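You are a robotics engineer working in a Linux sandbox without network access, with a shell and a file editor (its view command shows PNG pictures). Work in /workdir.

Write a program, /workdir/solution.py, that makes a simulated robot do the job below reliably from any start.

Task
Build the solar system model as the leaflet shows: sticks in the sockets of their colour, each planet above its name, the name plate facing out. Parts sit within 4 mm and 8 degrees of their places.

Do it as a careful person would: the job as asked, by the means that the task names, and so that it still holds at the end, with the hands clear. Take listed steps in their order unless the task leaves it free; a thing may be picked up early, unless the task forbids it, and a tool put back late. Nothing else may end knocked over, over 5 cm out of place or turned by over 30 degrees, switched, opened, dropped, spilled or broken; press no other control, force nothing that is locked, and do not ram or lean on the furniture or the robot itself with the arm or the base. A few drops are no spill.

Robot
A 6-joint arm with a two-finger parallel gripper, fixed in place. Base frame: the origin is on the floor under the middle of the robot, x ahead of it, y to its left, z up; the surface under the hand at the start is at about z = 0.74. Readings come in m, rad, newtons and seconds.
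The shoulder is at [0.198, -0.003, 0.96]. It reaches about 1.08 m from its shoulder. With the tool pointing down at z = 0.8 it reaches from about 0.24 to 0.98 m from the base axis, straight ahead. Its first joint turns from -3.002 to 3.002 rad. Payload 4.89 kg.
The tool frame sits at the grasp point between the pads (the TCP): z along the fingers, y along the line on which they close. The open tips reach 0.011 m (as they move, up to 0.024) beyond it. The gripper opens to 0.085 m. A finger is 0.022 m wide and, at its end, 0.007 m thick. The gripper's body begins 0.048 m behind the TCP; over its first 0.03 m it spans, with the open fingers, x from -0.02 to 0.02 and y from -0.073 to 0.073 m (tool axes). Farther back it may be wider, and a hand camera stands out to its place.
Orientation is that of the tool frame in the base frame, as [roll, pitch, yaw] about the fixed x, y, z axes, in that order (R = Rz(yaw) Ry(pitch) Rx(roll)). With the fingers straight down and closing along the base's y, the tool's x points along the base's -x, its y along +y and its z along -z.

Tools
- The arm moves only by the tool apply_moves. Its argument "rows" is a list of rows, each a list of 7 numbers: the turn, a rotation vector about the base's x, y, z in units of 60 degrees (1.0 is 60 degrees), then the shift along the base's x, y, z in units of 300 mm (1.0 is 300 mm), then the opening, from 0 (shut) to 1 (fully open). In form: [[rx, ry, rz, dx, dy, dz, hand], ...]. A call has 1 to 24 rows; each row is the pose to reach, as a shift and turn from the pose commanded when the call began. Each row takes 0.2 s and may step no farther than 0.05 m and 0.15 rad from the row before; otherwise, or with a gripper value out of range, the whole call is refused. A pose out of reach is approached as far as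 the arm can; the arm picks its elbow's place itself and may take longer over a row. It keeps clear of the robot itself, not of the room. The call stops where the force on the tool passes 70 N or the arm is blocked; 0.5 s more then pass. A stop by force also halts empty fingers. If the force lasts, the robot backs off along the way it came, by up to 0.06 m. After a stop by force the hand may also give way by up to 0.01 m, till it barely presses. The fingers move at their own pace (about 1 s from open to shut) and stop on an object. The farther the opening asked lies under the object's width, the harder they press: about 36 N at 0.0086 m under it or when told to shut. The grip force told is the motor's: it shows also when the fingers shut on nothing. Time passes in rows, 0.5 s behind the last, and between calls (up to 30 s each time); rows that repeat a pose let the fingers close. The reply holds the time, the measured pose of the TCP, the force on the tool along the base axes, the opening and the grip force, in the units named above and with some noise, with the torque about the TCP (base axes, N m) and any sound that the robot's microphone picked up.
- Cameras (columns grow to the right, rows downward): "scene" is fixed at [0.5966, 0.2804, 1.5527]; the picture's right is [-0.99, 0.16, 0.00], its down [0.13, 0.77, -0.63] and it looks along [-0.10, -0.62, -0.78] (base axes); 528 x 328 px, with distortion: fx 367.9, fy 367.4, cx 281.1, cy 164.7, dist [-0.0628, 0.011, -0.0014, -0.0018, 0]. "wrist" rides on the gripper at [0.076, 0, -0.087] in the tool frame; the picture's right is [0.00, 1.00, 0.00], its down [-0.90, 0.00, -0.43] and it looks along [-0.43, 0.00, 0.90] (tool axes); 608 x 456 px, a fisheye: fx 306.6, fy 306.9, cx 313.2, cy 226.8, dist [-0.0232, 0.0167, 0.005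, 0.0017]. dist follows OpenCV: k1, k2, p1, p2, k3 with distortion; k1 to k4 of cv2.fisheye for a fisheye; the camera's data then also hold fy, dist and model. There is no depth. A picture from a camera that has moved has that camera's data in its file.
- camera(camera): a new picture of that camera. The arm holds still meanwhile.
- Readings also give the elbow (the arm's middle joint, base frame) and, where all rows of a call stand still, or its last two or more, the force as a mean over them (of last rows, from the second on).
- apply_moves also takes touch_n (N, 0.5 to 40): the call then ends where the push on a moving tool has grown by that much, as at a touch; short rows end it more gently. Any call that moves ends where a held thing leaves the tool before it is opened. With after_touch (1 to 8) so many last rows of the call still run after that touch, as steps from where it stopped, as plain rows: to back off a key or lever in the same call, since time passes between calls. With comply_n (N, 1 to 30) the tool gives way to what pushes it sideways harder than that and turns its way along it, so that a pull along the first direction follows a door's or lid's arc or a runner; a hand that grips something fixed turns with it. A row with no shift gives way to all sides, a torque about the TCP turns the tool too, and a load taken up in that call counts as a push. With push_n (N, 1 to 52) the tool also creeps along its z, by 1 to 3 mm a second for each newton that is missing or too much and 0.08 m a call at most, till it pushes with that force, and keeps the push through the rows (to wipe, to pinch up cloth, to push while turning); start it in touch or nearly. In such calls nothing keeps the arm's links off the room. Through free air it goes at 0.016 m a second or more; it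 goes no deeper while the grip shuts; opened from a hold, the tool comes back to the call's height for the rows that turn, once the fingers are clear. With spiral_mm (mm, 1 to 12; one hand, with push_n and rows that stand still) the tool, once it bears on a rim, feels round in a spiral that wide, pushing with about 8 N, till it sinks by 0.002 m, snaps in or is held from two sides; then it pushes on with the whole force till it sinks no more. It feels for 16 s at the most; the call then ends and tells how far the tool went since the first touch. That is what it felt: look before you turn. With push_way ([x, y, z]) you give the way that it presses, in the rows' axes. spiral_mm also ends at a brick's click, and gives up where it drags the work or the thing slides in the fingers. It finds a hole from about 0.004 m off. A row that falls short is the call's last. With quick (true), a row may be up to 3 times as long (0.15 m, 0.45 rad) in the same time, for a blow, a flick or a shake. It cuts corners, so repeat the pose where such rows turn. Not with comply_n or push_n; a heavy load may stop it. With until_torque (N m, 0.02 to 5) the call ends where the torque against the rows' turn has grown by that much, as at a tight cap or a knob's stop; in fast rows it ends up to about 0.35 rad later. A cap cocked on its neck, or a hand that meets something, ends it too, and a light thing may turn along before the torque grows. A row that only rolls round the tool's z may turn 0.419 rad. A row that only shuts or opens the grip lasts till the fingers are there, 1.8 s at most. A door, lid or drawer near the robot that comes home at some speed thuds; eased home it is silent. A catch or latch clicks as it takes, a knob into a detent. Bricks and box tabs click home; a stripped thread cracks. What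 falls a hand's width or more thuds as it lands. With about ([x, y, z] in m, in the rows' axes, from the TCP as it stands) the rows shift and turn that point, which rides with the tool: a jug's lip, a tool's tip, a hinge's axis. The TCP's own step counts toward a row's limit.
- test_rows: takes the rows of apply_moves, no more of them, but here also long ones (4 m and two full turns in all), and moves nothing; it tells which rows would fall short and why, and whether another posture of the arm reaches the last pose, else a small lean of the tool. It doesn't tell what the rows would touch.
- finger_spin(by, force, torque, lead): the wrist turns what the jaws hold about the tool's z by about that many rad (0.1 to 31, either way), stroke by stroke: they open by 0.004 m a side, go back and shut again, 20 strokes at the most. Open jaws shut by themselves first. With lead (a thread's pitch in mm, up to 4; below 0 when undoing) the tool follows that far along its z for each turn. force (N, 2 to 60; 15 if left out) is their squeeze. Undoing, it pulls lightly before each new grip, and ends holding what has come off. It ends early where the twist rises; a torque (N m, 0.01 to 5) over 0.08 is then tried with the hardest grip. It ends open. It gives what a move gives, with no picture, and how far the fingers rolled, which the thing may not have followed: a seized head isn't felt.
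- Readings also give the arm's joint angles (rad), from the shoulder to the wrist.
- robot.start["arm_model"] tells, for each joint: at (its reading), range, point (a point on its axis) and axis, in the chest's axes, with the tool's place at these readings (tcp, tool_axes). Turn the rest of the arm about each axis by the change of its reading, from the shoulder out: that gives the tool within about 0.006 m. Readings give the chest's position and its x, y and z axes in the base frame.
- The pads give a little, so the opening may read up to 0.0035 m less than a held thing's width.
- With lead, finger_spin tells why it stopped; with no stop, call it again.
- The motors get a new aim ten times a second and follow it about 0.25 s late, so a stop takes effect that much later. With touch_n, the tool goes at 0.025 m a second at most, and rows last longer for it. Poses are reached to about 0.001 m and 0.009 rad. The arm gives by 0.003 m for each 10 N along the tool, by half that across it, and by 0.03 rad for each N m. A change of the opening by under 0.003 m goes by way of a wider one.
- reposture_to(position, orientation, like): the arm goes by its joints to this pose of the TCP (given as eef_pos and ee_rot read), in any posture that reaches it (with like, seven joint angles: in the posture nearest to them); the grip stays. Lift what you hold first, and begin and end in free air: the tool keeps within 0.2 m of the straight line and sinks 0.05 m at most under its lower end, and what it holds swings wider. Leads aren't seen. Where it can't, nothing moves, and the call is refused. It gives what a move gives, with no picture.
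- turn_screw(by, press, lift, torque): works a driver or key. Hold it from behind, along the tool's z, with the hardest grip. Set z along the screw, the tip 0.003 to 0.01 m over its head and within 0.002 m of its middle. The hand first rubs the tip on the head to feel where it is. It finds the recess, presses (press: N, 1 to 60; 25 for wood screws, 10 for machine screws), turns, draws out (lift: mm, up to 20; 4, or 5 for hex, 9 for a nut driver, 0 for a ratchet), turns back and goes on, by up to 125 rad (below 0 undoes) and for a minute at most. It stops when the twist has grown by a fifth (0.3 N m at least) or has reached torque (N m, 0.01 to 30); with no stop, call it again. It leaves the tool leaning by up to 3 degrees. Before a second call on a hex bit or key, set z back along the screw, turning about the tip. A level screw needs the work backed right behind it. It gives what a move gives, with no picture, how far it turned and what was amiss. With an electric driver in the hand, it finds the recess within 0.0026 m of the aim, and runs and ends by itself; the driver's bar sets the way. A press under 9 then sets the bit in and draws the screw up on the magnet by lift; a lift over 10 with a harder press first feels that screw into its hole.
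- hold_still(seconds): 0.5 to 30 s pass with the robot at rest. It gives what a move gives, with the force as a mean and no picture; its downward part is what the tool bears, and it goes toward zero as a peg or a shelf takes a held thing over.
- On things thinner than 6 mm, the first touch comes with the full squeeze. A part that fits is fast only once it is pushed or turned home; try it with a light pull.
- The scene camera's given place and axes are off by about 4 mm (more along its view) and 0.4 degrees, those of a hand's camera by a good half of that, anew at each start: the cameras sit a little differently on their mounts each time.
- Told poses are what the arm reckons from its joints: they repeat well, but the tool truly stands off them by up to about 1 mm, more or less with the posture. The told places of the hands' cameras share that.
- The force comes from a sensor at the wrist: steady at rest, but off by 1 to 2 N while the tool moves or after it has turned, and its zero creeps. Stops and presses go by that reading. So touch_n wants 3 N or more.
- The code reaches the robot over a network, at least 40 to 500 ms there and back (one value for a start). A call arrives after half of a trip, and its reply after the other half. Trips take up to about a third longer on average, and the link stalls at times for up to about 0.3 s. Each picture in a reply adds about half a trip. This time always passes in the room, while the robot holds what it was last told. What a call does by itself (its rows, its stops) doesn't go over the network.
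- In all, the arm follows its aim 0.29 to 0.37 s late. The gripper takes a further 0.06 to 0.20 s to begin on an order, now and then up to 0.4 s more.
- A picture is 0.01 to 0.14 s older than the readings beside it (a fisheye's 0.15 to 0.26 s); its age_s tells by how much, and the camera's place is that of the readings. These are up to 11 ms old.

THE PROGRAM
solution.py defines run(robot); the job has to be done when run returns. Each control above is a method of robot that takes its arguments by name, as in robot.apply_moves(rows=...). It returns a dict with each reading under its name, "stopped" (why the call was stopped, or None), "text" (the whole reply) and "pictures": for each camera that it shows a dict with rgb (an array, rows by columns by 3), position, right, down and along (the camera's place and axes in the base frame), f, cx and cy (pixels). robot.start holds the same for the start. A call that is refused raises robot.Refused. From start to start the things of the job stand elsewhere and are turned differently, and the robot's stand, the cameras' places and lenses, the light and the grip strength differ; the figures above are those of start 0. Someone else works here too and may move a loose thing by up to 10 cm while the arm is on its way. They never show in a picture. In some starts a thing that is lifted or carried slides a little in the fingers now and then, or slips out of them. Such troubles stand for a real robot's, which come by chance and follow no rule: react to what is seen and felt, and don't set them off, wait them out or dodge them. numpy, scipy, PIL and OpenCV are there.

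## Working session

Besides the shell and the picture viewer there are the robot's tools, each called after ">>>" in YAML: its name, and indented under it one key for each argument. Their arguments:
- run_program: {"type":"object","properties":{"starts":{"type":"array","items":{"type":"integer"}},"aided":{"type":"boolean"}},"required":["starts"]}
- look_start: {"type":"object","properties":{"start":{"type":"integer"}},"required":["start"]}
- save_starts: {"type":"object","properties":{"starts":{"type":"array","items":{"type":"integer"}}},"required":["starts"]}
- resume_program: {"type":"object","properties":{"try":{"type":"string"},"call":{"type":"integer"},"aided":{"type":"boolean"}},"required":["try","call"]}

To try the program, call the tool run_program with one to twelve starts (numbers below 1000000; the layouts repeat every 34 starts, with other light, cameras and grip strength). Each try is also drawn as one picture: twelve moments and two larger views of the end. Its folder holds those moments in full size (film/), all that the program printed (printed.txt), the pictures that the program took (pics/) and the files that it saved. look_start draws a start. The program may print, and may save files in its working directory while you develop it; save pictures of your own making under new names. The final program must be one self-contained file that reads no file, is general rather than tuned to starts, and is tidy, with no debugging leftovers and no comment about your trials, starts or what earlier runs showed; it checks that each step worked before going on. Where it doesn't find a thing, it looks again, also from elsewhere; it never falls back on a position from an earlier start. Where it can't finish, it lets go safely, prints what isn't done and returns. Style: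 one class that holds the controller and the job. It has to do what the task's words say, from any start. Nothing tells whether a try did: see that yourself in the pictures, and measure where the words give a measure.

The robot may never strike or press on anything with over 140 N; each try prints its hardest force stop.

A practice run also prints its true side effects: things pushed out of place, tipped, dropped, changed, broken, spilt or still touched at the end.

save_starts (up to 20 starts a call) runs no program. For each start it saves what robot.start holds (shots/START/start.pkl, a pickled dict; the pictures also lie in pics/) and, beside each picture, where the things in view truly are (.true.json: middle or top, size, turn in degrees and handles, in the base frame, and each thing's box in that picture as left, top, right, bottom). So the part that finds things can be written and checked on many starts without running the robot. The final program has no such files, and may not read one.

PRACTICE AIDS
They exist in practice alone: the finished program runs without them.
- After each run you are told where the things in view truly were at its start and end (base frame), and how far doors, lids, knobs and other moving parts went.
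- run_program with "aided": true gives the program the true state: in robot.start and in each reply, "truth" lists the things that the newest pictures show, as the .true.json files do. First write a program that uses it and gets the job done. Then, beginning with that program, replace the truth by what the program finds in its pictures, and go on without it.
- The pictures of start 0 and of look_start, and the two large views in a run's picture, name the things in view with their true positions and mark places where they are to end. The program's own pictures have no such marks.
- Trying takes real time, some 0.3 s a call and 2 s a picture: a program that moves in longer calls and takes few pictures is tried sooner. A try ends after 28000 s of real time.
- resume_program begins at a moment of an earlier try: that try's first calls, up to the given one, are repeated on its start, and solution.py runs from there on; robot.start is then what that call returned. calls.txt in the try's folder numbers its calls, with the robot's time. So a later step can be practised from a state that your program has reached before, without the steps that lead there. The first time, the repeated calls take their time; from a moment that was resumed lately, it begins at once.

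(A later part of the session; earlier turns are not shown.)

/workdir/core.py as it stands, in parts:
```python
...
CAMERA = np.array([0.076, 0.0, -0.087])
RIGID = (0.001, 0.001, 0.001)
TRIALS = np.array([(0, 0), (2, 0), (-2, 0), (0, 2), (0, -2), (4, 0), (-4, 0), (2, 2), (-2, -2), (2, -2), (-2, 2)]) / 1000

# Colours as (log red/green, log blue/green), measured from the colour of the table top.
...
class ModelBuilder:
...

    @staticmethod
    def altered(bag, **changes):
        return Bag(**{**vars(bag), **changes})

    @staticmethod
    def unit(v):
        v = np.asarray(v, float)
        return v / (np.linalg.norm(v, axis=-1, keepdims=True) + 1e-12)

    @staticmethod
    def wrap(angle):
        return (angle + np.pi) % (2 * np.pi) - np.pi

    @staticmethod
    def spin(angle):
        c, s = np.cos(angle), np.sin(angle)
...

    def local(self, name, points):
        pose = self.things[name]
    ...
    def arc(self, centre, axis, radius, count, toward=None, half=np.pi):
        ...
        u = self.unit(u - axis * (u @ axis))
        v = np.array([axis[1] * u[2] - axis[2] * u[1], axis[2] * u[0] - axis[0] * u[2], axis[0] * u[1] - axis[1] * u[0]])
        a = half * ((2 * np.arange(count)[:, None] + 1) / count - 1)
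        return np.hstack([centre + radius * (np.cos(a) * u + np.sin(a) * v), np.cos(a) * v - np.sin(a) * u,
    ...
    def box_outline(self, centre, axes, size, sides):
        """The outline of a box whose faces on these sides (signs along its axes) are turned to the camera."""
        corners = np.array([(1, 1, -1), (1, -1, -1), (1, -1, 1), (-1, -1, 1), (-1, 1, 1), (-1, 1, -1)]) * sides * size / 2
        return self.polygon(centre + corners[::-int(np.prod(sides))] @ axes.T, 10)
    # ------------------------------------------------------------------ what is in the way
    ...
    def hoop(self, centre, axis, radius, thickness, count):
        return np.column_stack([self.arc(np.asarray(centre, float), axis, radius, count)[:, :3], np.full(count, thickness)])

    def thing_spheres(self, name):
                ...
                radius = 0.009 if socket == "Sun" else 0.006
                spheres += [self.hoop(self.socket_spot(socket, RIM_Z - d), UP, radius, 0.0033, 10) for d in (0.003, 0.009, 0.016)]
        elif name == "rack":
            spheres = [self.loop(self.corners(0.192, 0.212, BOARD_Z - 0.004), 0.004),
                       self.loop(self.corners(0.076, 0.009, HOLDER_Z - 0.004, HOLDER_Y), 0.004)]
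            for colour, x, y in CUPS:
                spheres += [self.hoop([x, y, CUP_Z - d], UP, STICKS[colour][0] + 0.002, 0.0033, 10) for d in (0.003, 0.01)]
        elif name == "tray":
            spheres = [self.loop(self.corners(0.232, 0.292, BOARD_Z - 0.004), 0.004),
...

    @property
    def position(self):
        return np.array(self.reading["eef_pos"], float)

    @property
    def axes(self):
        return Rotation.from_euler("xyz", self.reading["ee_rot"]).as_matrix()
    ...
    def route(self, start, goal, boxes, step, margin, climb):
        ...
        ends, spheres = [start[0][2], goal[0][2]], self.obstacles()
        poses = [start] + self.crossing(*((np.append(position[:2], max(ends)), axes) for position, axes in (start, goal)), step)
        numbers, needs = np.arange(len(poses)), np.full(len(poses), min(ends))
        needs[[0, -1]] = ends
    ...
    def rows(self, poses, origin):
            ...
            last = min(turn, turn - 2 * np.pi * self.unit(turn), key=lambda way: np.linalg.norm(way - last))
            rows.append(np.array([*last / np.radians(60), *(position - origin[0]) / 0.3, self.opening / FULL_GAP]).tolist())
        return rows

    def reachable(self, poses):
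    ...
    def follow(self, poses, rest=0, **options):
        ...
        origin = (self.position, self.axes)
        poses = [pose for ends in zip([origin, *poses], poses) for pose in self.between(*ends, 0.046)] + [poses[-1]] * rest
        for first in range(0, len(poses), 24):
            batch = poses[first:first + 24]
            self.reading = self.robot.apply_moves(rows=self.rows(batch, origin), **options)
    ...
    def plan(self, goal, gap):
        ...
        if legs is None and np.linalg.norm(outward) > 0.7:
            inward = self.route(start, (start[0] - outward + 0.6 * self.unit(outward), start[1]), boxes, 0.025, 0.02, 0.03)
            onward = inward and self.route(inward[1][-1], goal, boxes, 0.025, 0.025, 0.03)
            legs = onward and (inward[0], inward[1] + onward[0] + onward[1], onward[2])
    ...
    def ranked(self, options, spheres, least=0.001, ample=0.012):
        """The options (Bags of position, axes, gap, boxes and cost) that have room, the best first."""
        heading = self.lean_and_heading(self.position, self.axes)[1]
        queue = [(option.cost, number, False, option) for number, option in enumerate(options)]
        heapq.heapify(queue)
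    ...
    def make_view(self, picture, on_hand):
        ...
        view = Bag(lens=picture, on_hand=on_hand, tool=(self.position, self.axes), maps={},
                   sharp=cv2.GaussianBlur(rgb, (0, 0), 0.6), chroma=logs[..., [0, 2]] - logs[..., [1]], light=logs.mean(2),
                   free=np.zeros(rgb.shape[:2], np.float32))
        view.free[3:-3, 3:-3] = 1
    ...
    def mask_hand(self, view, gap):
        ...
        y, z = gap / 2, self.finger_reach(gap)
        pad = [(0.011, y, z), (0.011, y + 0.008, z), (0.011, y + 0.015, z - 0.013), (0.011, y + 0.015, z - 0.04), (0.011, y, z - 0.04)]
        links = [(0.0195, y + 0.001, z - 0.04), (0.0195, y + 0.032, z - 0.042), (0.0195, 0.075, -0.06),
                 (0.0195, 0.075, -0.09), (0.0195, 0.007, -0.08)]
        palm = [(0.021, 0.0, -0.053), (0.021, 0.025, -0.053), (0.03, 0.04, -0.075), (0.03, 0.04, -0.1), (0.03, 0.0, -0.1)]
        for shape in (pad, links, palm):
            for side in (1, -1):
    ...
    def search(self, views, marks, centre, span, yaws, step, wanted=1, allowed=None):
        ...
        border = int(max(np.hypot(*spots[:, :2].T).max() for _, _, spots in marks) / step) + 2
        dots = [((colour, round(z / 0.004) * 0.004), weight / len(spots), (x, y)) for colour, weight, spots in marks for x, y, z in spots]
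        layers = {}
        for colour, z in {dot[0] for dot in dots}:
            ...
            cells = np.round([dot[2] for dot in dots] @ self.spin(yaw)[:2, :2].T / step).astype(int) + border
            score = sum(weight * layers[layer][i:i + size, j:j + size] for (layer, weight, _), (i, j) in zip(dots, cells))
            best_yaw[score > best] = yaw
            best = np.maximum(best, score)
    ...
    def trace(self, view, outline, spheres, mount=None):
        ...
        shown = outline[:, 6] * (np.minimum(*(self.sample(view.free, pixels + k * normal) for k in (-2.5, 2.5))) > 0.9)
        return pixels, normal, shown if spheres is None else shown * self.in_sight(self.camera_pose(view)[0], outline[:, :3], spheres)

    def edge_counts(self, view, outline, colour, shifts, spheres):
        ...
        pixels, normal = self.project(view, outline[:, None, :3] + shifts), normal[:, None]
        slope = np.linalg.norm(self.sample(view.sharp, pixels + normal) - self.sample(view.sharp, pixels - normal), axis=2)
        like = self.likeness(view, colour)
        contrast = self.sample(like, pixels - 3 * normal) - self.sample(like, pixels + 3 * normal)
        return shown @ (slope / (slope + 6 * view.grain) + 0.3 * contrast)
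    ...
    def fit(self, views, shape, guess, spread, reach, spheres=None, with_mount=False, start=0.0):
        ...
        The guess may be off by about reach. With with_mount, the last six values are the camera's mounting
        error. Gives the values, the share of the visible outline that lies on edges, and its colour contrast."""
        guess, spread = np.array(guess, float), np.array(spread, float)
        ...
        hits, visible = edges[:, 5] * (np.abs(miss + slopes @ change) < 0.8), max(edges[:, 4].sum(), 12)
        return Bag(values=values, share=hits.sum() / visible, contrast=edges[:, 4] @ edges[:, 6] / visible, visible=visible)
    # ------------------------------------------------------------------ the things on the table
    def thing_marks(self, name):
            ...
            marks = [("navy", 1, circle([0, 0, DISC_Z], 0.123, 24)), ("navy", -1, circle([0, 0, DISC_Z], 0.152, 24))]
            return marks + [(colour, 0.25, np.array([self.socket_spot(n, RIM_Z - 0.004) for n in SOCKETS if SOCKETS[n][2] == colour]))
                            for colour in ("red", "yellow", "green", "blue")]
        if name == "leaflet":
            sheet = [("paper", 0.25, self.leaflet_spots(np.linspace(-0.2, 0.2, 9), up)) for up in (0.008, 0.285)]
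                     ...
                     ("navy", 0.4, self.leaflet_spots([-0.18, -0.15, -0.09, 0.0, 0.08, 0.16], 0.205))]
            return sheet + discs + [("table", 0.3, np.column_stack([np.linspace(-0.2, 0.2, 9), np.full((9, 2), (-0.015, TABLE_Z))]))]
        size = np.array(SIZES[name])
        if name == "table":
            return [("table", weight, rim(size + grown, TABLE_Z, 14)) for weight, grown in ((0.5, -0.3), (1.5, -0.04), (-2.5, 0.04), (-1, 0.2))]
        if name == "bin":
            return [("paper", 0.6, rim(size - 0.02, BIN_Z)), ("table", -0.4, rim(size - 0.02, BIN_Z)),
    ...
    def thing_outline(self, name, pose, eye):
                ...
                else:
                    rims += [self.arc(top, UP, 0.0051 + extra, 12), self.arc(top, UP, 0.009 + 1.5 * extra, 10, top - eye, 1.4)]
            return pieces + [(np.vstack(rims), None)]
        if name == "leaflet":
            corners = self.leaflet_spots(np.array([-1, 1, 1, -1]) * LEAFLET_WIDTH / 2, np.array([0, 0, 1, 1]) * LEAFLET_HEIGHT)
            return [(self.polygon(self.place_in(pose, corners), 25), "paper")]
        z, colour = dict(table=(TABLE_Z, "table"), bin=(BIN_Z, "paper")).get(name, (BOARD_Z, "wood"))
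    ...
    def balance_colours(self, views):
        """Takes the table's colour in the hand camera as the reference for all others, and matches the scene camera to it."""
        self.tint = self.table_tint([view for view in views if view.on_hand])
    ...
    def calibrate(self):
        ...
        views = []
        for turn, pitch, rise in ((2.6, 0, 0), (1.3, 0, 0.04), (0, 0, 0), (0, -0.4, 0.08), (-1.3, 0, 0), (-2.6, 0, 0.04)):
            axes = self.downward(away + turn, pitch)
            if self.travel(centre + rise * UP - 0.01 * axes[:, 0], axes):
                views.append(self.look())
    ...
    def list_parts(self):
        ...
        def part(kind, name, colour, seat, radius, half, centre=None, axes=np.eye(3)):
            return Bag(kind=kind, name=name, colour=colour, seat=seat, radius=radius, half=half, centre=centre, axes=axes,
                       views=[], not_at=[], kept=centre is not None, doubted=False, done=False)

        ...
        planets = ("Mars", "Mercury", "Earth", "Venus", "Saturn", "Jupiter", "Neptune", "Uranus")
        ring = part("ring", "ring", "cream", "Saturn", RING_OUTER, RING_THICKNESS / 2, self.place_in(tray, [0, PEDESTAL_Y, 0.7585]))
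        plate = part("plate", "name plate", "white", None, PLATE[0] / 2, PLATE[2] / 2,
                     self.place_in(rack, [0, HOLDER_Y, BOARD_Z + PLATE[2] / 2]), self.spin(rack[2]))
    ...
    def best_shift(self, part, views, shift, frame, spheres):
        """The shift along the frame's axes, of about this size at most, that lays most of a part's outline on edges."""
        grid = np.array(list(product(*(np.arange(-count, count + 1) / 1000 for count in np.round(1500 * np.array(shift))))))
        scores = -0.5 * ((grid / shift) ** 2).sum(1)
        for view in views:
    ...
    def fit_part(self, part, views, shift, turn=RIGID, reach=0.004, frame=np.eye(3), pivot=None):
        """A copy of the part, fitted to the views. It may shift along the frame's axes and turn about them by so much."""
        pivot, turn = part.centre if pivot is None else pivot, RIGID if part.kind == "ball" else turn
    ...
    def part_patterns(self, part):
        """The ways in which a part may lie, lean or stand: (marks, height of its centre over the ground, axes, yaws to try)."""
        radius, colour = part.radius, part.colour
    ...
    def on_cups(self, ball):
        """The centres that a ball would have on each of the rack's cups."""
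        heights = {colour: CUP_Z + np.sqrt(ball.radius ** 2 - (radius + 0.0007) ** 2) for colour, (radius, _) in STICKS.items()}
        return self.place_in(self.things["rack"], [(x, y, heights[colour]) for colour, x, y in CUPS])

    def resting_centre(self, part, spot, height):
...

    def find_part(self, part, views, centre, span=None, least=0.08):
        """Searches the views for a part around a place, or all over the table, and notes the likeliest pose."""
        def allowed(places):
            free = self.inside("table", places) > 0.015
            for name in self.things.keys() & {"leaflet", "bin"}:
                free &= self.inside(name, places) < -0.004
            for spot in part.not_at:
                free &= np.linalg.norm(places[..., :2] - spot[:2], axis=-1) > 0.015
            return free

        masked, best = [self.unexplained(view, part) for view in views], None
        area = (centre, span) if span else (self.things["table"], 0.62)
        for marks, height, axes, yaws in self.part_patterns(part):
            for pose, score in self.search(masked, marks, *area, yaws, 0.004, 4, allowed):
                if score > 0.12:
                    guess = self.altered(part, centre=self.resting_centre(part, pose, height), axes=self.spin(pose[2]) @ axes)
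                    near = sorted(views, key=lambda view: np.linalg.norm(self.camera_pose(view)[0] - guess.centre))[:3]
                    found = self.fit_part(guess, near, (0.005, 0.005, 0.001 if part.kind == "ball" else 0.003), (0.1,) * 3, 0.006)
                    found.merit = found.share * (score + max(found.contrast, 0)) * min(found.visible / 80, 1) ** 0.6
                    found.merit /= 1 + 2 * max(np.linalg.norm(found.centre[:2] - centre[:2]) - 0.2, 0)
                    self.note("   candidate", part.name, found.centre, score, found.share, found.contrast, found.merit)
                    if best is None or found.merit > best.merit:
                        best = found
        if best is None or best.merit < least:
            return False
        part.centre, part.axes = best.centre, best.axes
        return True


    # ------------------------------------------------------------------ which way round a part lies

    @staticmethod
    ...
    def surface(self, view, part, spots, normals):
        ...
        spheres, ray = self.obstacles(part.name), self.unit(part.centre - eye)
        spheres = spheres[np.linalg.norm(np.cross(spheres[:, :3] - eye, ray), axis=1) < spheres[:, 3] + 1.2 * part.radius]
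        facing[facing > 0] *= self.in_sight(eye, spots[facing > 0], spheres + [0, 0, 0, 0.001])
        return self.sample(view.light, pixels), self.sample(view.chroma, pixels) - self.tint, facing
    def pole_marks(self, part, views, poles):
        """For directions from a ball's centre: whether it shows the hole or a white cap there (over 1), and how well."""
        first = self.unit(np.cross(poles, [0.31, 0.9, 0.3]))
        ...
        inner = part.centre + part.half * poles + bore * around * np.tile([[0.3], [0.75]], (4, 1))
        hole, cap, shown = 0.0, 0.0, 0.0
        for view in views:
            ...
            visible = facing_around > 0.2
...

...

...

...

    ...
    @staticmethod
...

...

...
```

```bash
cd /workdir && cp core.py core_pre.py && cp -r src src_pre && cat > e2.py <<'E'
from ed import *
H,G,W,M,V,S,P,A,T,D,J='00_head.py 10_geom.py 20_world.py 30_motion.py 40_vision.py 50_survey.py 60_parts.py 62_axis.py 65_study.py 70_hand.py 90_job.py'.split()
sub(H,'''TRIALS = np.array([(0, 0), (2, 0), (-2, 0), (0, 2), (0, -2), (4, 0), (-4, 0), (2, 2), (-2, -2), (2, -2), (-2, 2)]) / 1000
''','''# Where a part is offered to its place, one spot after another, along and across the pads.
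OFFERS = 0.002 * np.array([(0, 0), (1, 0), (-1, 0), (0, 1), (0, -1), (2, 0), (-2, 0),
                           (1, 1), (-1, -1), (1, -1), (-1, 1)])
''')
sub(H,'RIGID = (0.001, 0.001, 0.001)\n','RIGID = (0.001, 0.001, 0.001)\n\n')
sub(D,'TRIALS','OFFERS')
sub(G,'''        v = np.array([axis[1] * u[2] - axis[2] * u[1], axis[2] * u[0] - axis[0] * u[2], axis[0] * u[1] - axis[1] * u[0]])
''','''        v = axis[[1, 2, 0]] * u[[2, 0, 1]] - axis[[2, 0, 1]] * u[[1, 2, 0]]
''')
sub(G,'''        corners = np.array([(1, 1, -1), (1, -1, -1), (1, -1, 1), (-1, -1, 1), (-1, 1, 1), (-1, 1, -1)]) * sides * size / 2
''','''        signs = np.array([(1, 1, -1), (1, -1, -1), (1, -1, 1), (-1, -1, 1), (-1, 1, 1), (-1, 1, -1)])
        corners = signs * sides * size / 2
''')
sub(W,'''        return np.column_stack([self.arc(np.asarray(centre, float), axis, radius, count)[:, :3], np.full(count, thickness)])
''','''        spots = self.arc(np.asarray(centre, float), axis, radius, count)[:, :3]
        return np.column_stack([spots, np.full(count, thickness)])
''')
sub(W,'''                spheres += [self.hoop(self.socket_spot(socket, RIM_Z - d), UP, radius, 0.0033, 10) for d in (0.003, 0.009, 0.016)]
''','''                spheres += [self.hoop(self.socket_spot(socket, RIM_Z - down), UP, radius, 0.0033, 10)
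                            for down in (0.003, 0.009, 0.016)]
''')
sub(W,'''            for colour, x, y in CUPS:
                spheres += [self.hoop([x, y, CUP_Z - d], UP, STICKS[colour][0] + 0.002, 0.0033, 10) for d in (0.003, 0.01)]
''','''            spheres += [self.hoop([x, y, CUP_Z - down], UP, STICKS[colour][0] + 0.002, 0.0033, 10)
                        for colour, x, y in CUPS for down in (0.003, 0.01)]
''')
sub(M,'''        poses = [start] + self.crossing(*((np.append(position[:2], max(ends)), axes) for position, axes in (start, goal)), step)
''','''        raised = [(np.append(position[:2], max(ends)), axes) for position, axes in (start, goal)]
        poses = [start] + self.crossing(*raised, step)
''')
sub(M,'''            rows.append(np.array([*last / np.radians(60), *(position - origin[0]) / 0.3, self.opening / FULL_GAP]).tolist())
        return rows
''','''            rows.append([*last / np.radians(60), *(position - origin[0]) / 0.3, self.opening / FULL_GAP])
        return np.array(rows).tolist()
''')
sub(M,'''        poses = [pose for ends in zip([origin, *poses], poses) for pose in self.between(*ends, 0.046)] + [poses[-1]] * rest
''','''        poses = [pose for ends in zip([origin, *poses], poses) for pose in self.between(*ends, 0.046)]
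        poses += poses[-1:] * rest
''')
sub(M,'''            inward = self.route(start, (start[0] - outward + 0.6 * self.unit(outward), start[1]), boxes, 0.025, 0.02, 0.03)
''','''            nearer = start[0] - outward + 0.6 * self.unit(outward)
            inward = self.route(start, (nearer, start[1]), boxes, 0.025, 0.02, 0.03)
''')
sub(V,'''                   sharp=cv2.GaussianBlur(rgb, (0, 0), 0.6), chroma=logs[..., [0, 2]] - logs[..., [1]], light=logs.mean(2),
                   free=np.zeros(rgb.shape[:2], np.float32))''','''                   sharp=cv2.GaussianBlur(rgb, (0, 0), 0.6), chroma=logs[..., [0, 2]] - logs[..., [1]],
                   light=logs.mean(2), free=np.zeros(rgb.shape[:2], np.float32))''')
sub(V,'''        pad = [(0.011, y, z), (0.011, y + 0.008, z), (0.011, y + 0.015, z - 0.013), (0.011, y + 0.015, z - 0.04), (0.011, y, z - 0.04)]
''','''        pad = [(0.011, y, z), (0.011, y + 0.008, z), (0.011, y + 0.015, z - 0.013),
               (0.011, y + 0.015, z - 0.04), (0.011, y, z - 0.04)]
''')
sub(V,'''(0.03, 0.04, -0.075), (0.03, 0.04, -0.1), (0.03, 0.0, -0.1)]''','''(0.03, 0.04, -0.075),
                (0.03, 0.04, -0.1), (0.03, 0.0, -0.1)]''')
sub(V,'''weight / len(spots), (x, y)) for colour''','''weight / len(spots), (x, y))
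                for colour''')
sub(V,'''j:j + size] for (layer''','''j:j + size]
                        for (layer''')
sub(V,'''        return pixels, normal, shown if spheres is None else shown * self.in_sight(self.camera_pose(view)[0], outline[:, :3], spheres)
''','''        if spheres is not None:
            shown *= self.in_sight(self.camera_pose(view)[0], outline[:, :3], spheres)
        return pixels, normal, shown
''')
sub(V,'''        slope = np.linalg.norm(self.sample(view.sharp, pixels + normal) - self.sample(view.sharp, pixels - normal), axis=2)
        like = self.likeness(view, colour)
''','''        change = self.sample(view.sharp, pixels + normal) - self.sample(view.sharp, pixels - normal)
        slope, like = np.linalg.norm(change, axis=2), self.likeness(view, colour)
''')
sub(V,'''        return Bag(values=values, share=hits.sum() / visible, contrast=edges[:, 4] @ edges[:, 6] / visible, visible=visible)''',
'''        contrast = edges[:, 4] @ edges[:, 6] / visible
        return Bag(values=values, visible=visible, share=hits.sum() / visible, contrast=contrast)''')
sub(V,'''error. Gives the values, the share of the visible outline that lies on edges, and its colour contrast.''','''error. Gives the values, the number of visible points, the share of them on edges and their colour contrast.''')
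sub(S,'''            return marks + [(colour, 0.25, np.array([self.socket_spot(n, RIM_Z - 0.004) for n in SOCKETS if SOCKETS[n][2] == colour]))
                            for colour in ("red", "yellow", "green", "blue")]
''','''            for colour in ("red", "yellow", "green", "blue"):
                spots = [self.socket_spot(socket, RIM_Z - 0.004) for socket in SOCKETS if SOCKETS[socket][2] == colour]
                marks.append((colour, 0.25, np.array(spots)))
            return marks
''')
sub(S,'''            return sheet + discs + [("table", 0.3, np.column_stack([np.linspace(-0.2, 0.2, 9), np.full((9, 2), (-0.015, TABLE_Z))]))]
''','''            before = np.linspace((-0.2, -0.015, TABLE_Z), (0.2, -0.015, TABLE_Z), 9)
            return sheet + discs + [("table", 0.3, before)]
''')
sub(S,'''TABLE_Z, 14)) for weight''','''TABLE_Z, 14))
                    for weight''')
sub(S,'''0.0051 + extra, 12), self.arc''','''0.0051 + extra, 12),
                             self.arc''')
sub(S,'''            corners = self.leaflet_spots(np.array([-1, 1, 1, -1]) * LEAFLET_WIDTH / 2, np.array([0, 0, 1, 1]) * LEAFLET_HEIGHT)
''','''            across, up, _ = self.corners(LEAFLET_WIDTH, LEAFLET_HEIGHT, 0, LEAFLET_HEIGHT / 2).T
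            corners = self.leaflet_spots(across, up)
''')
sub(S,'''Takes the table's colour in the hand camera as the reference for all others, and matches the scene camera to it.''','''Takes the table's colour in the hand camera as the reference, and matches the scene camera to it.''')
sub(S,'''        for turn, pitch, rise in ((2.6, 0, 0), (1.3, 0, 0.04), (0, 0, 0), (0, -0.4, 0.08), (-1.3, 0, 0), (-2.6, 0, 0.04)):
''','''        for turn, pitch, rise in ((2.6, 0, 0), (1.3, 0, 0.04), (0, 0, 0), (0, -0.4, 0.08),
                                  (-1.3, 0, 0), (-2.6, 0, 0.04)):
''')
sub(P,'''centre=centre, axes=axes,
                       views=[]''','''centre=centre,
                       axes=axes, views=[]''')
sub(P,'''RING_THICKNESS / 2, self.place_in(tray''','''RING_THICKNESS / 2,
                    self.place_in(tray''')
sub(P,'''        grid = np.array(list(product(*(np.arange(-count, count + 1) / 1000 for count in np.round(1500 * np.array(shift))))))
''','''        counts = np.round(1500 * np.array(shift))
        grid = np.array(list(product(*(np.arange(-count, count + 1) / 1000 for count in counts))))
''')
sub(P,'''A copy of the part, fitted to the views. It may shift along the frame's axes and turn about them by so much.''','''A copy of the part, fitted to the views. It may shift along and turn about the frame's axes by so much.''')
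sub(P,'''The ways in which a part may lie, lean or stand: (marks, height of its centre over the ground, axes, yaws to try).''','''The ways in which a part may lie, lean or stand: (marks, height of its centre, axes, yaws to try).''')
sub(P,'''        heights = {colour: CUP_Z + np.sqrt(ball.radius ** 2 - (radius + 0.0007) ** 2) for colour, (radius, _) in STICKS.items()}
        return self.place_in(self.things["rack"], [(x, y, heights[colour]) for colour, x, y in CUPS])
''','''        spots = [(x, y, CUP_Z + np.sqrt(ball.radius ** 2 - (STICKS[colour][0] + 0.0007) ** 2)) for colour, x, y in CUPS]
        return self.place_in(self.things["rack"], spots)
''')
method(P,'find_part','''
    def find_part(self, part, views, centre, span=None, least=0.08):
        """Searches the views for a part around a place, or all over the table, and notes the likeliest pose."""
        def allowed(places):
            free = self.inside("table", places) > 0.015
            for name in self.things.keys() & {"leaflet", "bin"}:
                free &= self.inside(name, places) < -0.004
            for spot in part.not_at:
                free &= np.linalg.norm(places[..., :2] - spot[:2], axis=-1) > 0.015
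            return free

        masked, best = [self.unexplained(view, part) for view in views], None
        area = (centre, span) if span else (self.things["table"], 0.62)
        shift = (0.005, 0.005, 0.001 if part.kind == "ball" else 0.003)
        for marks, height, axes, yaws in self.part_patterns(part):
            for pose, score in self.search(masked, marks, *area, yaws, 0.004, 4, allowed):
                if score > 0.12:
                    spot = self.resting_centre(part, pose, height)
                    guess = self.altered(part, centre=spot, axes=self.spin(pose[2]) @ axes)
                    near = sorted(views, key=lambda view: np.linalg.norm(self.camera_pose(view)[0] - spot))[:3]
                    found = self.fit_part(guess, near, shift, (0.1,) * 3, 0.006)
                    found.merit = found.share * (score + max(found.contrast, 0)) * min(found.visible / 80, 1) ** 0.6
                    found.merit /= 1 + 2 * max(np.linalg.norm(found.centre[:2] - centre[:2]) - 0.2, 0)
                    self.note("   candidate", part.name, found.centre, score, found.share, found.contrast, found.merit)
                    if best is None or found.merit > best.merit:
                        best = found
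        if best is None or best.merit < least:
            return False
        part.centre, part.axes = best.centre, best.axes
        return True
''')
sub(A,'''        spheres = spheres[np.linalg.norm(np.cross(spheres[:, :3] - eye, ray), axis=1) < spheres[:, 3] + 1.2 * part.radius]
''','''        aside = np.linalg.norm(np.cross(spheres[:, :3] - eye, ray), axis=1)
        spheres = spheres[aside < spheres[:, 3] + 1.2 * part.radius]
''')
sub(A,'''For directions from a ball's centre: whether it shows the hole or a white cap there (over 1), and how well.''','''For directions from a ball's centre: the signs of a hole and of a white cap (sure over 1), and of sight.''')
sub(A,'''        hole, cap, shown = 0.0, 0.0, 0.0
''','''        outer = part.centre + part.radius * normals
        hole, cap, shown = 0.0, 0.0, 0.0
''')
sub(A,'self.surface(view, part, part.centre + part.radius * normals, normals)','self.surface(view, part, outer, normals)')
sub(A,'''            for_hole = np.sort(np.where(visible, darker * (1 + bare) / 2 + bare * np.minimum(change, 1), 9), axis=1)[:, 1]
''','''            for_hole = darker * (1 + bare) / 2 + bare * np.minimum(change, 1)
            for_hole = np.sort(np.where(visible, for_hole, 9), axis=1)[:, 1]
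''')
sub(A,'''                x, y, z = spots.T
                smooth = np.column_stack([x ** a * y ** b * z ** c for a in range(5) for b in range(5 - a) for c in range(5 - a - b)])
''','''                powers = [power for power in product(range(5), repeat=3) if sum(power) < 5]
                smooth = (spots[:, None] ** powers).prod(2)
''')
sub(A,'''        axis = max(self.unit(axis + 0.06 * self.directions(60) * np.linspace(0.2, 1, 3)[:, None, None]).reshape(-1, 3), key=explained)
''','''        nudges = np.vstack([size * self.directions(60) for size in (0.012, 0.036, 0.06)])
        axis = max(self.unit(axis + nudges), key=explained)
''')
sub(A,'''The plate's axes with its text upright on the face toward -y; if no text shows, it is on a face that is not seen.''','''The plate's axes with its text upright on the face toward -y; if no text shows, it is on a hidden face.''')
sub(A,'''        strip = np.array([(x, -PLATE[1] / 2, z) for x in np.linspace(-0.025, 0.025, 40) for z in (0.0045, 0.006, 0.0075)])
        ways = sorted((part.axes * signs for signs in ((1, 1, 1), (-1, -1, 1), (-1, 1, -1), (1, -1, -1))), key=lambda axes: axes[2, 2] < -0.5)
''','''        strip = np.array(list(product(np.linspace(-0.025, 0.025, 40), [-PLATE[1] / 2], (0.0045, 0.006, 0.0075))))
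        ways = [part.axes * signs for signs in ((1, 1, 1), (-1, -1, 1), (-1, 1, -1), (1, -1, -1))]
        ways.sort(key=lambda axes: axes[2, 2] < -0.5)
''')
sub(A,'''            inks[number] = max((light[facing > 0.3].std() for light, _, facing in seen if (facing > 0.3).mean() > 0.6), default=0.1)
''','''            spreads = [light[facing > 0.3].std() for light, _, facing in seen if (facing > 0.3).mean() > 0.6]
            inks[number] = max(spreads, default=0.1)
''')
sub(T,'''                    option = Bag(position=eye - axes @ CAMERA, axes=axes, gap=FULL_GAP, boxes=boxes, cost=cost + 0.4 * rank)
                    if self.headroom(option.position, axes, boxes) > 0.018 and self.in_sight(eye, part.centre[None], others)[0]:
                        options.append(option)
''','''                    spot = eye - axes @ CAMERA
                    if self.headroom(spot, axes, boxes) > 0.018 and self.in_sight(eye, part.centre[None], others)[0]:
                        options.append(Bag(position=spot, axes=axes, gap=FULL_GAP, boxes=boxes, cost=cost + 0.4 * rank))
''')
sub(T,'''The axes of a ball that is left with its top this way: it drops on to its flat foot if that is nearly down.''','''The axes of a ball that is left with its top this way: it drops on its flat foot if that is nearly down.''')
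sub(T,'''        points = np.array([self.plane(part.centre, int(size / step) + 10, step, z) for z in TABLE_Z + np.arange(0.001, 0.03 + 2 * size, step)])
''','''        heights = TABLE_Z + np.arange(0.001, 0.03 + 2 * size, step)
        points = np.array([self.plane(part.centre, int(size / step) + 10, step, z) for z in heights])
''')
sub(T,'''            total, weights = total + weight * np.log(0.05 + self.sample(self.likeness(view, part.colour), pixels)), weights + weight
''','''            like = self.sample(self.likeness(view, part.colour), pixels)
            total, weights = total + weight * np.log(0.05 + like), weights + weight
''')
sub(T,'''            for view in self.side_views(part, part.axes[:, 2] * (-1 if part.name in BANDED and part.axes[2, 2] > 0 else 1)):
''','''            toward = part.axes[:, 2] * (-1 if part.name in BANDED and part.axes[2, 2] > 0 else 1)
            for view in self.side_views(part, toward):
''')
sub(T,'''        guesses = [part, self.fit_part(part, views[:1], (0.005, 0.005, 0.001), (0.01, 0.01, 0.1), 0.008), self.carve(part, views)]
''','''        from_above = self.fit_part(part, views[:1], (0.005, 0.005, 0.001), (0.01, 0.01, 0.1), 0.008)
        guesses = [part, from_above, self.carve(part, views)]
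''')
sub(T,'''            part.centre, part.axes = fitted.centre, self.plate_axes(fitted, views) if part.kind == "plate" else fitted.axes
''','''            part.centre = fitted.centre
            part.axes = self.plate_axes(fitted, views) if part.kind == "plate" else fitted.axes
''')
method(T,'side_views','''
    def side_views(self, part, toward):
        """Pictures of a part from four sides, where there is room; the first looks this way unless that is steep."""
        first = np.arctan2(toward[1], toward[0]) if np.hypot(*toward[:2]) > 0.5 else self.heading
        for side in (0, 90, 180, 270):
            if view := self.look_at(part, first + np.radians([side, side - 20, side + 20]), 0.35, 0.65):
                yield view
''')
sub(M,'''    @staticmethod
    def arm_lengths''','''    @property
    def heading(self):
        return self.lean_and_heading(self.position, self.axes)[1]

    @staticmethod
    def arm_lengths''')
sub(M,'''        heading = self.lean_and_heading(self.position, self.axes)[1]
''','''        heading = self.heading
''')
sub(J,'''        heading = self.lean_and_heading(self.position, self.axes)[1]
''','''        heading = self.heading
''')
sub(T,'''        views = [self.look_at(part, np.radians(np.arange(0, 360, 30)), 0, 0.3 if ball else 0.5) or self.view_from_above(expected)]
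''','''        close = self.look_at(part, np.radians(np.arange(0, 360, 30)), 0, 0.3 if ball else 0.5)
        views = [close or self.view_from_above(expected)]
''')
method(D,'grip_spots','''
    @staticmethod
    def grip_spots(part, axes):
        """Points to have between the pads: rows of (point, how far the tips may pass it, if it is near the top)."""
        along, _, axis = axes.T
        if part.kind == "stick":
            downs = [0.015] + [0.009, 0.003, *np.arange(0.023, part.half + 0.004, 0.008)] * int(abs(axis[2]) < 0.9)
            deepest = min(0.018, 2 * part.half - 0.04)
            return [(part.centre + (part.half - down) * axis, deepest, 0.005 < down < 0.02) for down in downs]
        if part.kind == "plate":
            others = [(part.centre + shift * along, 0.005, False) for shift in (0, 0.022, -0.022)]
            return [(part.centre + (part.half - 0.007) * axis, 0.012, True)] + others
        widest = part.centre - COLLAR_DROP * axis * (part.name == "Saturn")
        return [(widest, 0.018 if part.kind == "ball" else 0.006, True)]
''')
sub(D,'''0), side, False) for side in (flat, -flat)]''','''0), side, False)
                         for side in (flat, -flat)]''')
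sub(D,'''        costs = np.where(upright, 8 * tilts, 3 + 4 * tilts) + np.where(on_cup, 10 * hole_hidden, 99 * tips_too_low) + 0.5 * np.abs(pitches)
''','''        costs = np.where(upright, 8 * tilts, 3 + 4 * tilts) + 0.5 * np.abs(pitches)
        costs += np.where(on_cup, 10 * hole_hidden, 99 * tips_too_low)
''')
method(D,'grips','''
    def grips(self, part):
        """The ways to take hold of a part, as options."""
        options = []
        for axes in [part.axes] + [part.axes * [1, -1, -1]] * (part.kind in ("stick", "ring")):
            for across, width in self.grip_sides(part, axes):
                boxes = {gap: self.gripping_boxes(width, gap) for gap in (width + 0.012, width + 0.006)}
                for position, tool, held, cost in self.grips_across(part, axes, across, width):
                    options += [Bag(position=position, axes=tool, gap=gap, boxes=boxes[gap], held=held,
                                    cost=cost + 0.7 * rank) for rank, gap in enumerate(boxes)]
        return options

    def grips_across(self, part, axes, across, width):
        """The grips whose pads shut along one direction: rows of (position, axes, how the part is held, cost)."""
        heading, sag = np.arctan2(-across[0], across[1]), abs(across[2]) * (width / 2 + 0.012)
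        roll = self.swing(self.spin(heading)[:, 1], across)
        for number, (spot, deepest, near_top) in enumerate(self.grip_spots(part, axes)):
            spot = spot - across * ((spot - part.centre) @ across)
            extra = 0.5 * (width > 0.06) + bool(number) * (0.3 + 10 * np.linalg.norm(spot - part.centre))
            for pitch in PITCHES if near_top else PITCHES[::2]:
                tool = roll @ self.downward(heading, pitch)
                for aside, depth, penalty in self.pad_spots(part, spot - sag * UP, deepest, pitch):
                    position = spot - tool @ [aside, 0, self.finger_reach(width) - depth]
                    tips = (spot - part.centre) @ tool + [(edge - aside, 0, depth) for edge in (-PAD_HALF, PAD_HALF)]
                    for cost, upward, direct in self.ends_of_grip(part, tool, tool.T @ axes, tips, near_top):
                        held = Bag(part=part, centre=(part.centre - position) @ tool, axes=tool.T @ axes, width=width,
                                   spot=(spot - position) @ tool, upward=upward, direct=direct)
                        yield position, tool, held, cost + (abs(pitch) + penalty + extra)
''')
sub(D,'''Where on the pads a point can be taken with the tips above the ground: rows of (from the middle, from the tip, cost).''','''Where on the pads a point can be taken with the tips above ground: rows of (aside, from the tip, cost).''')
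sub(D,'''        aside, most = np.sign(pitch) * (PAD_HALF - from_edge), min(deepest, (height - from_edge * slope) / np.cos(pitch))
''','''        aside = np.sign(pitch) * (PAD_HALF - from_edge)
        most = min(deepest, (height - from_edge * slope) / np.cos(pitch))
''')
sub(D,'''        """Pushes on the end of a lying stick that bring it more into the open: rows of (gain, end, direction of the stick, stroke)."""
''','''        """Pushes on the end of a lying stick that bring it more into the open: rows of (gain, end, axis, stroke)."""
        if part.kind != "stick" or abs(part.axes[2, 2]) > 0.3:
            return []
''')
sub(D,'''            end, far, along = part.centre - part.half * axis, part.centre + part.half * axis, self.unit(axis * [1, 1, 0])
            before = room(end, far)
''','''            end, far = part.centre - part.half * axis, part.centre + part.half * axis
            along, before = self.unit(axis * [1, 1, 0]), room(end, far)
''')
sub(D,'''self.strokes(part, spheres) if part.kind == "stick" and abs(part.axes[2, 2]) < 0.3 else []:''','''self.strokes(part, spheres):''')
sub(D,'''                way = np.linspace(position, position + stroke, 7)
                if all(self.clearance(spot, axes, boxes, spheres) > 0.001 and self.headroom(spot, axes, boxes) > 0.001 for spot in way):
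                    options.append(Bag(position=position, axes=axes, gap=0, boxes=boxes, cost=abs(share) - 200 * gain, stroke=stroke))
''','''                if all(self.clearance(spot, axes, boxes, spheres) > 0.001 and self.headroom(spot, axes, boxes) > 0.001
                       for spot in np.linspace(position, position + stroke, 7)):
                    cost = abs(share) - 200 * gain
                    options.append(Bag(position=position, axes=axes, gap=0, boxes=boxes, cost=cost, stroke=stroke))
''')
method(D,'hindered','''
    def hindered(self, part):
        """The options that other parts rule out, if they leave no room at a part's place or none to take it."""
        grips = self.grips(part)
        direct = {tuple(np.round([*grip.held.centre, *grip.held.axes[:, 2]], 3)): grip
                  for grip in grips if grip.held.direct}
        places = [self.altered(option, cost=grip.cost)
                  for grip in direct.values() for option in self.seat_options(grip.held)]
        if places and not any(self.ranked(places, self.obstacles(part.name))):
            return places
        if any(self.usable_grips(part, grips)):
            return []
        return [grip for grip in grips if not grip.held.direct and self.clears_ground(grip)]
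''')
sub(D,'''    def usable_grips(''','''    def clears_ground(self, option):
        return self.headroom(option.position, option.axes, option.boxes) > 0.001

    def usable_grips(''')
sub(D,'''        for grip in self.ranked(grips, spheres):
            if self.headroom(grip.position, grip.axes, grip.boxes) > 0.001:
                if not grip.held.direct or next(self.ranked(self.seat_options(grip.held), spheres), None):
                    yield grip
''','''        for grip in filter(self.clears_ground, self.ranked(grips, spheres)):
            if not grip.held.direct or any(self.ranked(self.seat_options(grip.held), spheres)):
                yield grip
''')
sub(D,'''        options = islice(self.ranked(self.hindered(part), self.obstacles(*(other.name for other in self.parts))), 0, 1500, 3)
''','''        options = self.ranked(self.hindered(part), self.obstacles(*(other.name for other in self.parts)))
''')
sub(D,'''                   for option in options]

        def with_load''','''                   for option in islice(options, 0, 1500, 3)]

        def with_load''')
sub(D,'''Lowers the open hand to a grip; for a thin part, until the finger tips feel the ground. Tells whether it got there.''','''Lowers the open hand to a grip; for a thin part, until it feels the ground. Tells whether it got there.''')
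sub(D,'''        grip = self.go_over(self.usable_grips(part, self.grips(part)), 0.034 + (part.radius if part.kind == "ball" else 0.018))
''','''        rise = 0.034 + (part.radius if part.kind == "ball" else 0.018)
        grip = self.go_over(self.usable_grips(part, self.grips(part)), rise)
''')
sub(D,'''                self.held = self.squared(self.altered(grip.held, centre=(part.centre - self.position) @ self.axes, axes=inner))
''','''                centre = (part.centre - self.position) @ self.axes
                self.held = self.squared(self.altered(grip.held, centre=centre, axes=inner))
''')
sub(D,'''Measures how the held part sits between the fingers now; it may have slid down. Tells whether it was seen there.''','''Measures how the held part sits in the fingers now; it may have slid down. Tells whether it was seen.''')
sub(D,'''        firm, slid = (self.fit_part(self.altered(part, centre=part.centre - down * UP), [view], (0.0006, 0.0006, spread), turn,
                                    frame=self.level_axes(), pivot=pivot) for down, spread in ((0, 0.0015), (0.014, 0.008)))
''','''        lower, frame = self.altered(part, centre=part.centre - 0.014 * UP), self.level_axes()
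        firm = self.fit_part(part, [view], (0.0006, 0.0006, 0.0015), turn, frame=frame, pivot=pivot)
        slid = self.fit_part(lower, [view], (0.0006, 0.0006, 0.008), turn, frame=frame, pivot=pivot)
''')
sub(D,'''        return centre + under.centre - self.seat(under)[0] + (under.kind == "stick") * under.half * (under.axes[:, 2] - UP)
''','''        lean = (under.kind == "stick") * under.half * (under.axes[:, 2] - UP)
        return centre + under.centre - self.seat(under)[0] + lean
''')
sub(D,'''        under = self.support(part)
        if fit.share > 0.5 and (under is None or np.linalg.norm((fit.values - self.things["base"])[:3] * [1, 1, 0.1]) > 0.001):
''','''        under = self.support(part)
        if fit.share > 0.5 and (under is None or self.apart(fit.values, self.things["base"]) > 0.001):
''')
sub(J,'np.linalg.norm((new - old)[:3] * [1, 1, 0.1]) > 0.002','self.apart(new, old) > 0.002')
sub(G,'''    def local(self''','''    @staticmethod
    def apart(pose, other):
        """How far two poses of a thing differ, about its rim."""
        return np.linalg.norm((pose - other)[:3] * [1, 1, 0.1])

    def local(self''')
sub(D,'''            return self.fit_part(part, views, (0.0007, 0.0007, 0.0002), (0.012, 0.012, 0.001), pivot=part.centre - part.half * part.axes[:, 2])
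''','''            foot = part.centre - part.half * part.axes[:, 2]
            return self.fit_part(part, views, (0.0007, 0.0007, 0.0002), (0.012, 0.012, 0.001), pivot=foot)
''')
sub(D,'''        for _ in range(2):
            entry = self.seat(part)[1]
            rise = entry + 0.022 + dict(stick=0.018 + 0.5 * part.half + part.radius, ball=part.radius, ring=0.01, plate=0)[part.kind]
''','''        entry = self.seat(part)[1]
        sight = dict(stick=0.018 + 0.5 * part.half + part.radius, ball=part.radius, ring=0.01, plate=0)[part.kind]
        rise = entry + 0.022 + sight
        for _ in range(2):
''')
sub(D,'''Places so high over the bare table with room all round, near the hand and well within reach, each with a cost.''','''Places so high over the bare table with room all round, near the hand and within reach, each with a cost.''')
sub(D,'''        spheres = np.vstack([self.part_spheres(part) for part in self.parts if part.centre is not None and part is not self.held.part])
        room = (np.linalg.norm(places[:, None, :2] - spheres[:, :2], axis=2) - spheres[:, 3]).min(1)
''','''        spheres = self.obstacles(*self.things)
        room = (np.linalg.norm(places[:, None, :2] - spheres[:, :2], axis=2) - spheres[:, 3]).min(1, initial=1.0)
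''')
sub(D,'''Whether the held part, if let go at this pose, can be taken again nearly as well as with nothing around it.''','''Whether the held part, if let go at this pose, can be taken again nearly as well as in the open.''')
sub(D,'''        part = self.altered(self.held.part, centre=option.position + option.axes @ self.held.centre, axes=option.axes @ self.held.axes)
''','''        held = self.held
        part = self.altered(held.part, centre=option.position + option.axes @ held.centre, axes=option.axes @ held.axes)
''')
sub(D,'''        rooms = [(centre, (np.linalg.norm(spheres[:, :3] - centre, axis=1) - spheres[:, 3]).min(initial=1.0)) for centre in self.on_cups(ball)]
        return [(centre, 20 * max(0.09 - room, 0) + 1000 * (centre[2] - CUP_Z - ball.radius))
                for centre, room in rooms if room > ball.radius + 0.012]
''','''        centres = self.on_cups(ball)
        rooms = (np.linalg.norm(centres[:, None] - spheres[:, :3], axis=2) - spheres[:, 3]).min(1, initial=1.0)
        return [(centre, 20 * max(0.09 - room, 0) + 1000 * (centre[2] - CUP_Z - ball.radius))
                for centre, room in zip(centres, rooms) if room > ball.radius + 0.012]
''')
sub(D,'''Stands the held part on a free place, turned as its grip was meant for; a ball that would roll goes on a cup.''','''Stands the held part on a free place, turned as its grip intends; a ball that would roll goes on a cup.''')
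sub(J,'''                if self.is_seen(fitted) and np.linalg.norm(fitted.centre - seated.centre) < 0.004 and fitted.axes[2, 2] > np.cos(0.12):
''','''                off = np.linalg.norm(fitted.centre - seated.centre)
                if self.is_seen(fitted) and off < 0.004 and fitted.axes[2, 2] > np.cos(0.12):
''')
sub(J,'''                known = False
                part.done = np.linalg.norm((part.centre - self.seat(part)[0])[:2]) < 0.008 and self.is_in_place(part, [])
''','''                over_place = np.linalg.norm((part.centre - self.seat(part)[0])[:2]) < 0.008
                part.done = known = over_place and self.is_in_place(part, [])
''')
sub(J,'''Makes room for the hand: pushes a lying stick into the open or stands other parts aside. Tells whether it is still seen.''','''Pushes a lying stick into the open, or stands other parts aside. Tells whether the part is still seen.''')
sub(J,'''        return next((part for part in self.parts if self.is_ready(part) and not part.done and part.name not in given_up), None)
''','''        missing = (part for part in self.parts if not part.done and part.name not in given_up)
        return next(filter(self.is_ready, missing), None)
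''')
E
python3 e2.py && ./mk.sh && python3 fin.py /tmp/s.py && awk 'length>120{print $0}' /tmp/s.py; python3 -m pyflakes /tmp/s.py 2>&1 | head; grep -n -B2 -A2 '^$' /tmp/s.py | grep -c . ; cat -s /tmp/s.py | wc -l
cat > t37.py <<'E'
# old and new core give the same numbers
import importlib,sys,numpy as np,pickle
import dev,core,core_pre
from dev import Off,Bag
def both(run,k):
    a=Off(run); a.state(k); a.quiet=True
    class O(core_pre.ModelBuilder):
        raw,state,part,view=Off.raw,Off.state,Off.part,Off.view
    b=O(Bag(start=pickle.load(open('shots/0/start.pkl','rb')))); b.run=run; b.state(k); return a,b
def same(x,y,t):
    ok=np.shape(x)==np.shape(y) and np.allclose(x,y,atol=1e-7); print(t,ok,np.shape(x))
a,b=both('024_start122',156)
same(a.obstacles(),b.obstacles(),'obst')
for n in ('base','leaflet','table','tray','rack','bin'):
    same(np.vstack([m[2] for m in a.thing_marks(n)]),np.vstack([m[2] for m in b.thing_marks(n)]),'marks '+n)
    e=np.array([.3,.1,1.1]); same(np.vstack([m[0] for m in a.thing_outline(n,a.things[n],e)]),np.vstack([m[0] for m in b.thing_outline(n,b.things[n],e)]),'outl '+n)
for n in ('Sun','name plate','ring','blue stick of Uranus','Saturn'):
    g=[np.array([[*x.position,*x.axes.ravel(),x.cost,x.gap,*x.held.centre,*x.held.upward] for x in o.grips(o.part(n))]) for o in (a,b)]; same(*g,'grips '+n)
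a,b=both('024_start122',87)
r=[]
for o in (a,b):
    p=o.part('Jupiter'); f,s=o.refit(p,[o.view(87),o.view(88)]); r.append([*f.centre,*f.axes.ravel(),f.share,*o.band_axis(f,[o.view(87),o.view(88)])[0]])
same(*r,'jup')
a,b=both('024_start122',163); r=[]
for o in (a,b):
    o.measure_held(o.view(163)); o.measure_support(o.held.part,o.view(163)); r.append([*o.held.centre,*o.aim(o.held.part),*np.ravel([[*c,k] for c,k in o.free_cups()+o.free_spots(0.03)])])
same(*r,'held')
E
python3 t37.py
```

```text
1996 lines; longest 120
python3.13: No module named pyflakes
1123
1993
obst True (3773, 4)
marks base True (56, 3)
outl base True (190, 7)
marks leaflet True (41, 3)
outl leaflet True (100, 7)
marks table True (224, 3)
outl table True (100, 7)
marks tray True (74, 3)
outl tray True (100, 7)
marks rack True (72, 3)
outl rack True (100, 7)
marks bin True (108, 3)
outl bin True (100, 7)
grips Sun True (2880, 20)
grips name plate True (1032, 20)
grips ring True (3840, 20)
grips blue stick of Uranus True (6912, 20)
grips Saturn True (5760, 20)
jup True (16,)Traceback (most recent call last):
  File "/workdir/t37.py", line 26, in <module>
    o.measure_held(o.view(163)); o.measure_support(o.held.part,o.view(163)); r.append([*o.held.centre,*o.aim(o.held.part),*np.ravel([[*c,k] for c,k in o.free_cups()+o.free_spots(0.03)])])
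    ~~~~~~~~~~~~~~^^^^^^^^^^^^^
  File "/workdir/core.py", line 1658, in measure_held
    part, held = self.in_hand(), self.held
                 ~~~~~~~~~~~~^^
  File "/workdir/core.py", line 1639, in in_hand
    part = self.held.part
           ^^^^^^^^^^^^^^
AttributeError: 'NoneType' object has no attribute 'part'
```

```bash
cd /workdir && sed -i 's/163/164/g' t37.py && python3 t37.py | tail -1 && python3 fin.py && python3 - <<'E'
import re
s=open('/workdir/solution.py').read()
for m in re.finditer(r'\n\n\n',s): print(repr(s[m.start()-30:m.end()+30]))
print('note' in re.sub(r'""".*?"""','',s,flags=re.S))
E
```

```text
held True (62,)
1996 lines; longest 120
'AFLET_LEAN = 0.42, 0.30, 0.524\n\n\ndef run(robot):\n    ModelBuild'
'   ModelBuilder(robot).build()\n\n\nclass ModelBuilder:\n    """The'
False
```

```bash
cd /workdir && ls runs/024_start122 | head -20; head -c 1500 runs/024_start122/calls.txt; ls runs/024_start122/pics | head -5; ls runs/024_start122/pics | wc -l; ls runs/024_start122/views | wc -l; cat runs/024_start122/pics/$(ls runs/024_start122/pics | grep json | sed -n 5p)
```

```text
calls.txt
film
film.png
log.txt
pics
printed.txt
solution.py
views
1 1.4 s apply_moves
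2 1.6 s camera
3 1.9 s camera
4 2.5 s test_rows
5 6.1 s apply_moves
6 6.3 s camera
7 7.0 s test_rows
8 10.1 s apply_moves
9 10.3 s camera
10 10.7 s test_rows
11 13.7 s apply_moves
12 13.9 s camera
13 14.2 s test_rows
14 17.2 s apply_moves
15 17.4 s camera
16 17.8 s test_rows
17 20.6 s apply_moves
18 20.8 s camera
19 21.2 s test_rows
20 24.0 s apply_moves
21 24.2 s camera
22 26.3 s test_rows
23 31.9 s apply_moves
24 34.8 s apply_moves
25 35.0 s camera
26 35.3 s test_rows
27 38.8 s apply_moves
28 39.0 s camera
29 39.3 s test_rows
30 42.9 s apply_moves
31 43.2 s camera
32 43.5 s test_rows
33 45.9 s apply_moves
34 46.1 s camera
35 46.5 s test_rows
36 50.7 s apply_moves
37 50.9 s camera
38 51.2 s test_rows
39 54.9 s apply_moves
40 55.1 s camera
41 64.7 s test_rows
42 70.3 s apply_moves
43 71.9 s apply_moves
44 72.2 s camera
45 73.4 s apply_moves
46 76.3 s apply_moves
47 78.0 s apply_moves
48 79.6 s apply_moves
49 80.0 s test_rows
50 84.4 s apply_moves
51 84.6 s camera
52 86.0 s apply_moves
53 89.1 s apply_moves
54 92.6 s apply_moves
55 93.7 s apply_moves
56 95.1 s apply_moves
57 97.3 s apply_moves
58 97.5 s camera
59 99.7 s test_rows
60 102.5 s apply_moves
61 102.7 s camera
62 103.9 s apply_moves
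63 107.0 s apply_moves
64 108.6 s apply_moves
65 110.2 s apply_moves
66 110.6 s test_rows
67 114.0 s apply_moves
68 114.2 s camera
69 115.6 s apply_moves
70 118.7 s apply_moves
71 122.2 s apply_moves
72 123.2 s apply_moves
73 125.0 s apply_moves
74 127.2 s apply_moves
000_scene.json
000_scene.png
000_wrist.json
000_wrist.png
002_scene.json
360
178
{"position": [0.3896, 0.1879, 1.1698], "right": [-0.4946, 0.8691, -0.0024], "down": [0.8429, 0.4804, 0.2422], "along": [0.2116, 0.1177, -0.9702], "f": 306.6, "cx": 313.2, "cy": 226.8, "fy": 306.9, "dist": [-0.0232, 0.0167, 0.005, 0.0017], "model": "fisheye", "age_s": 0.17}
```

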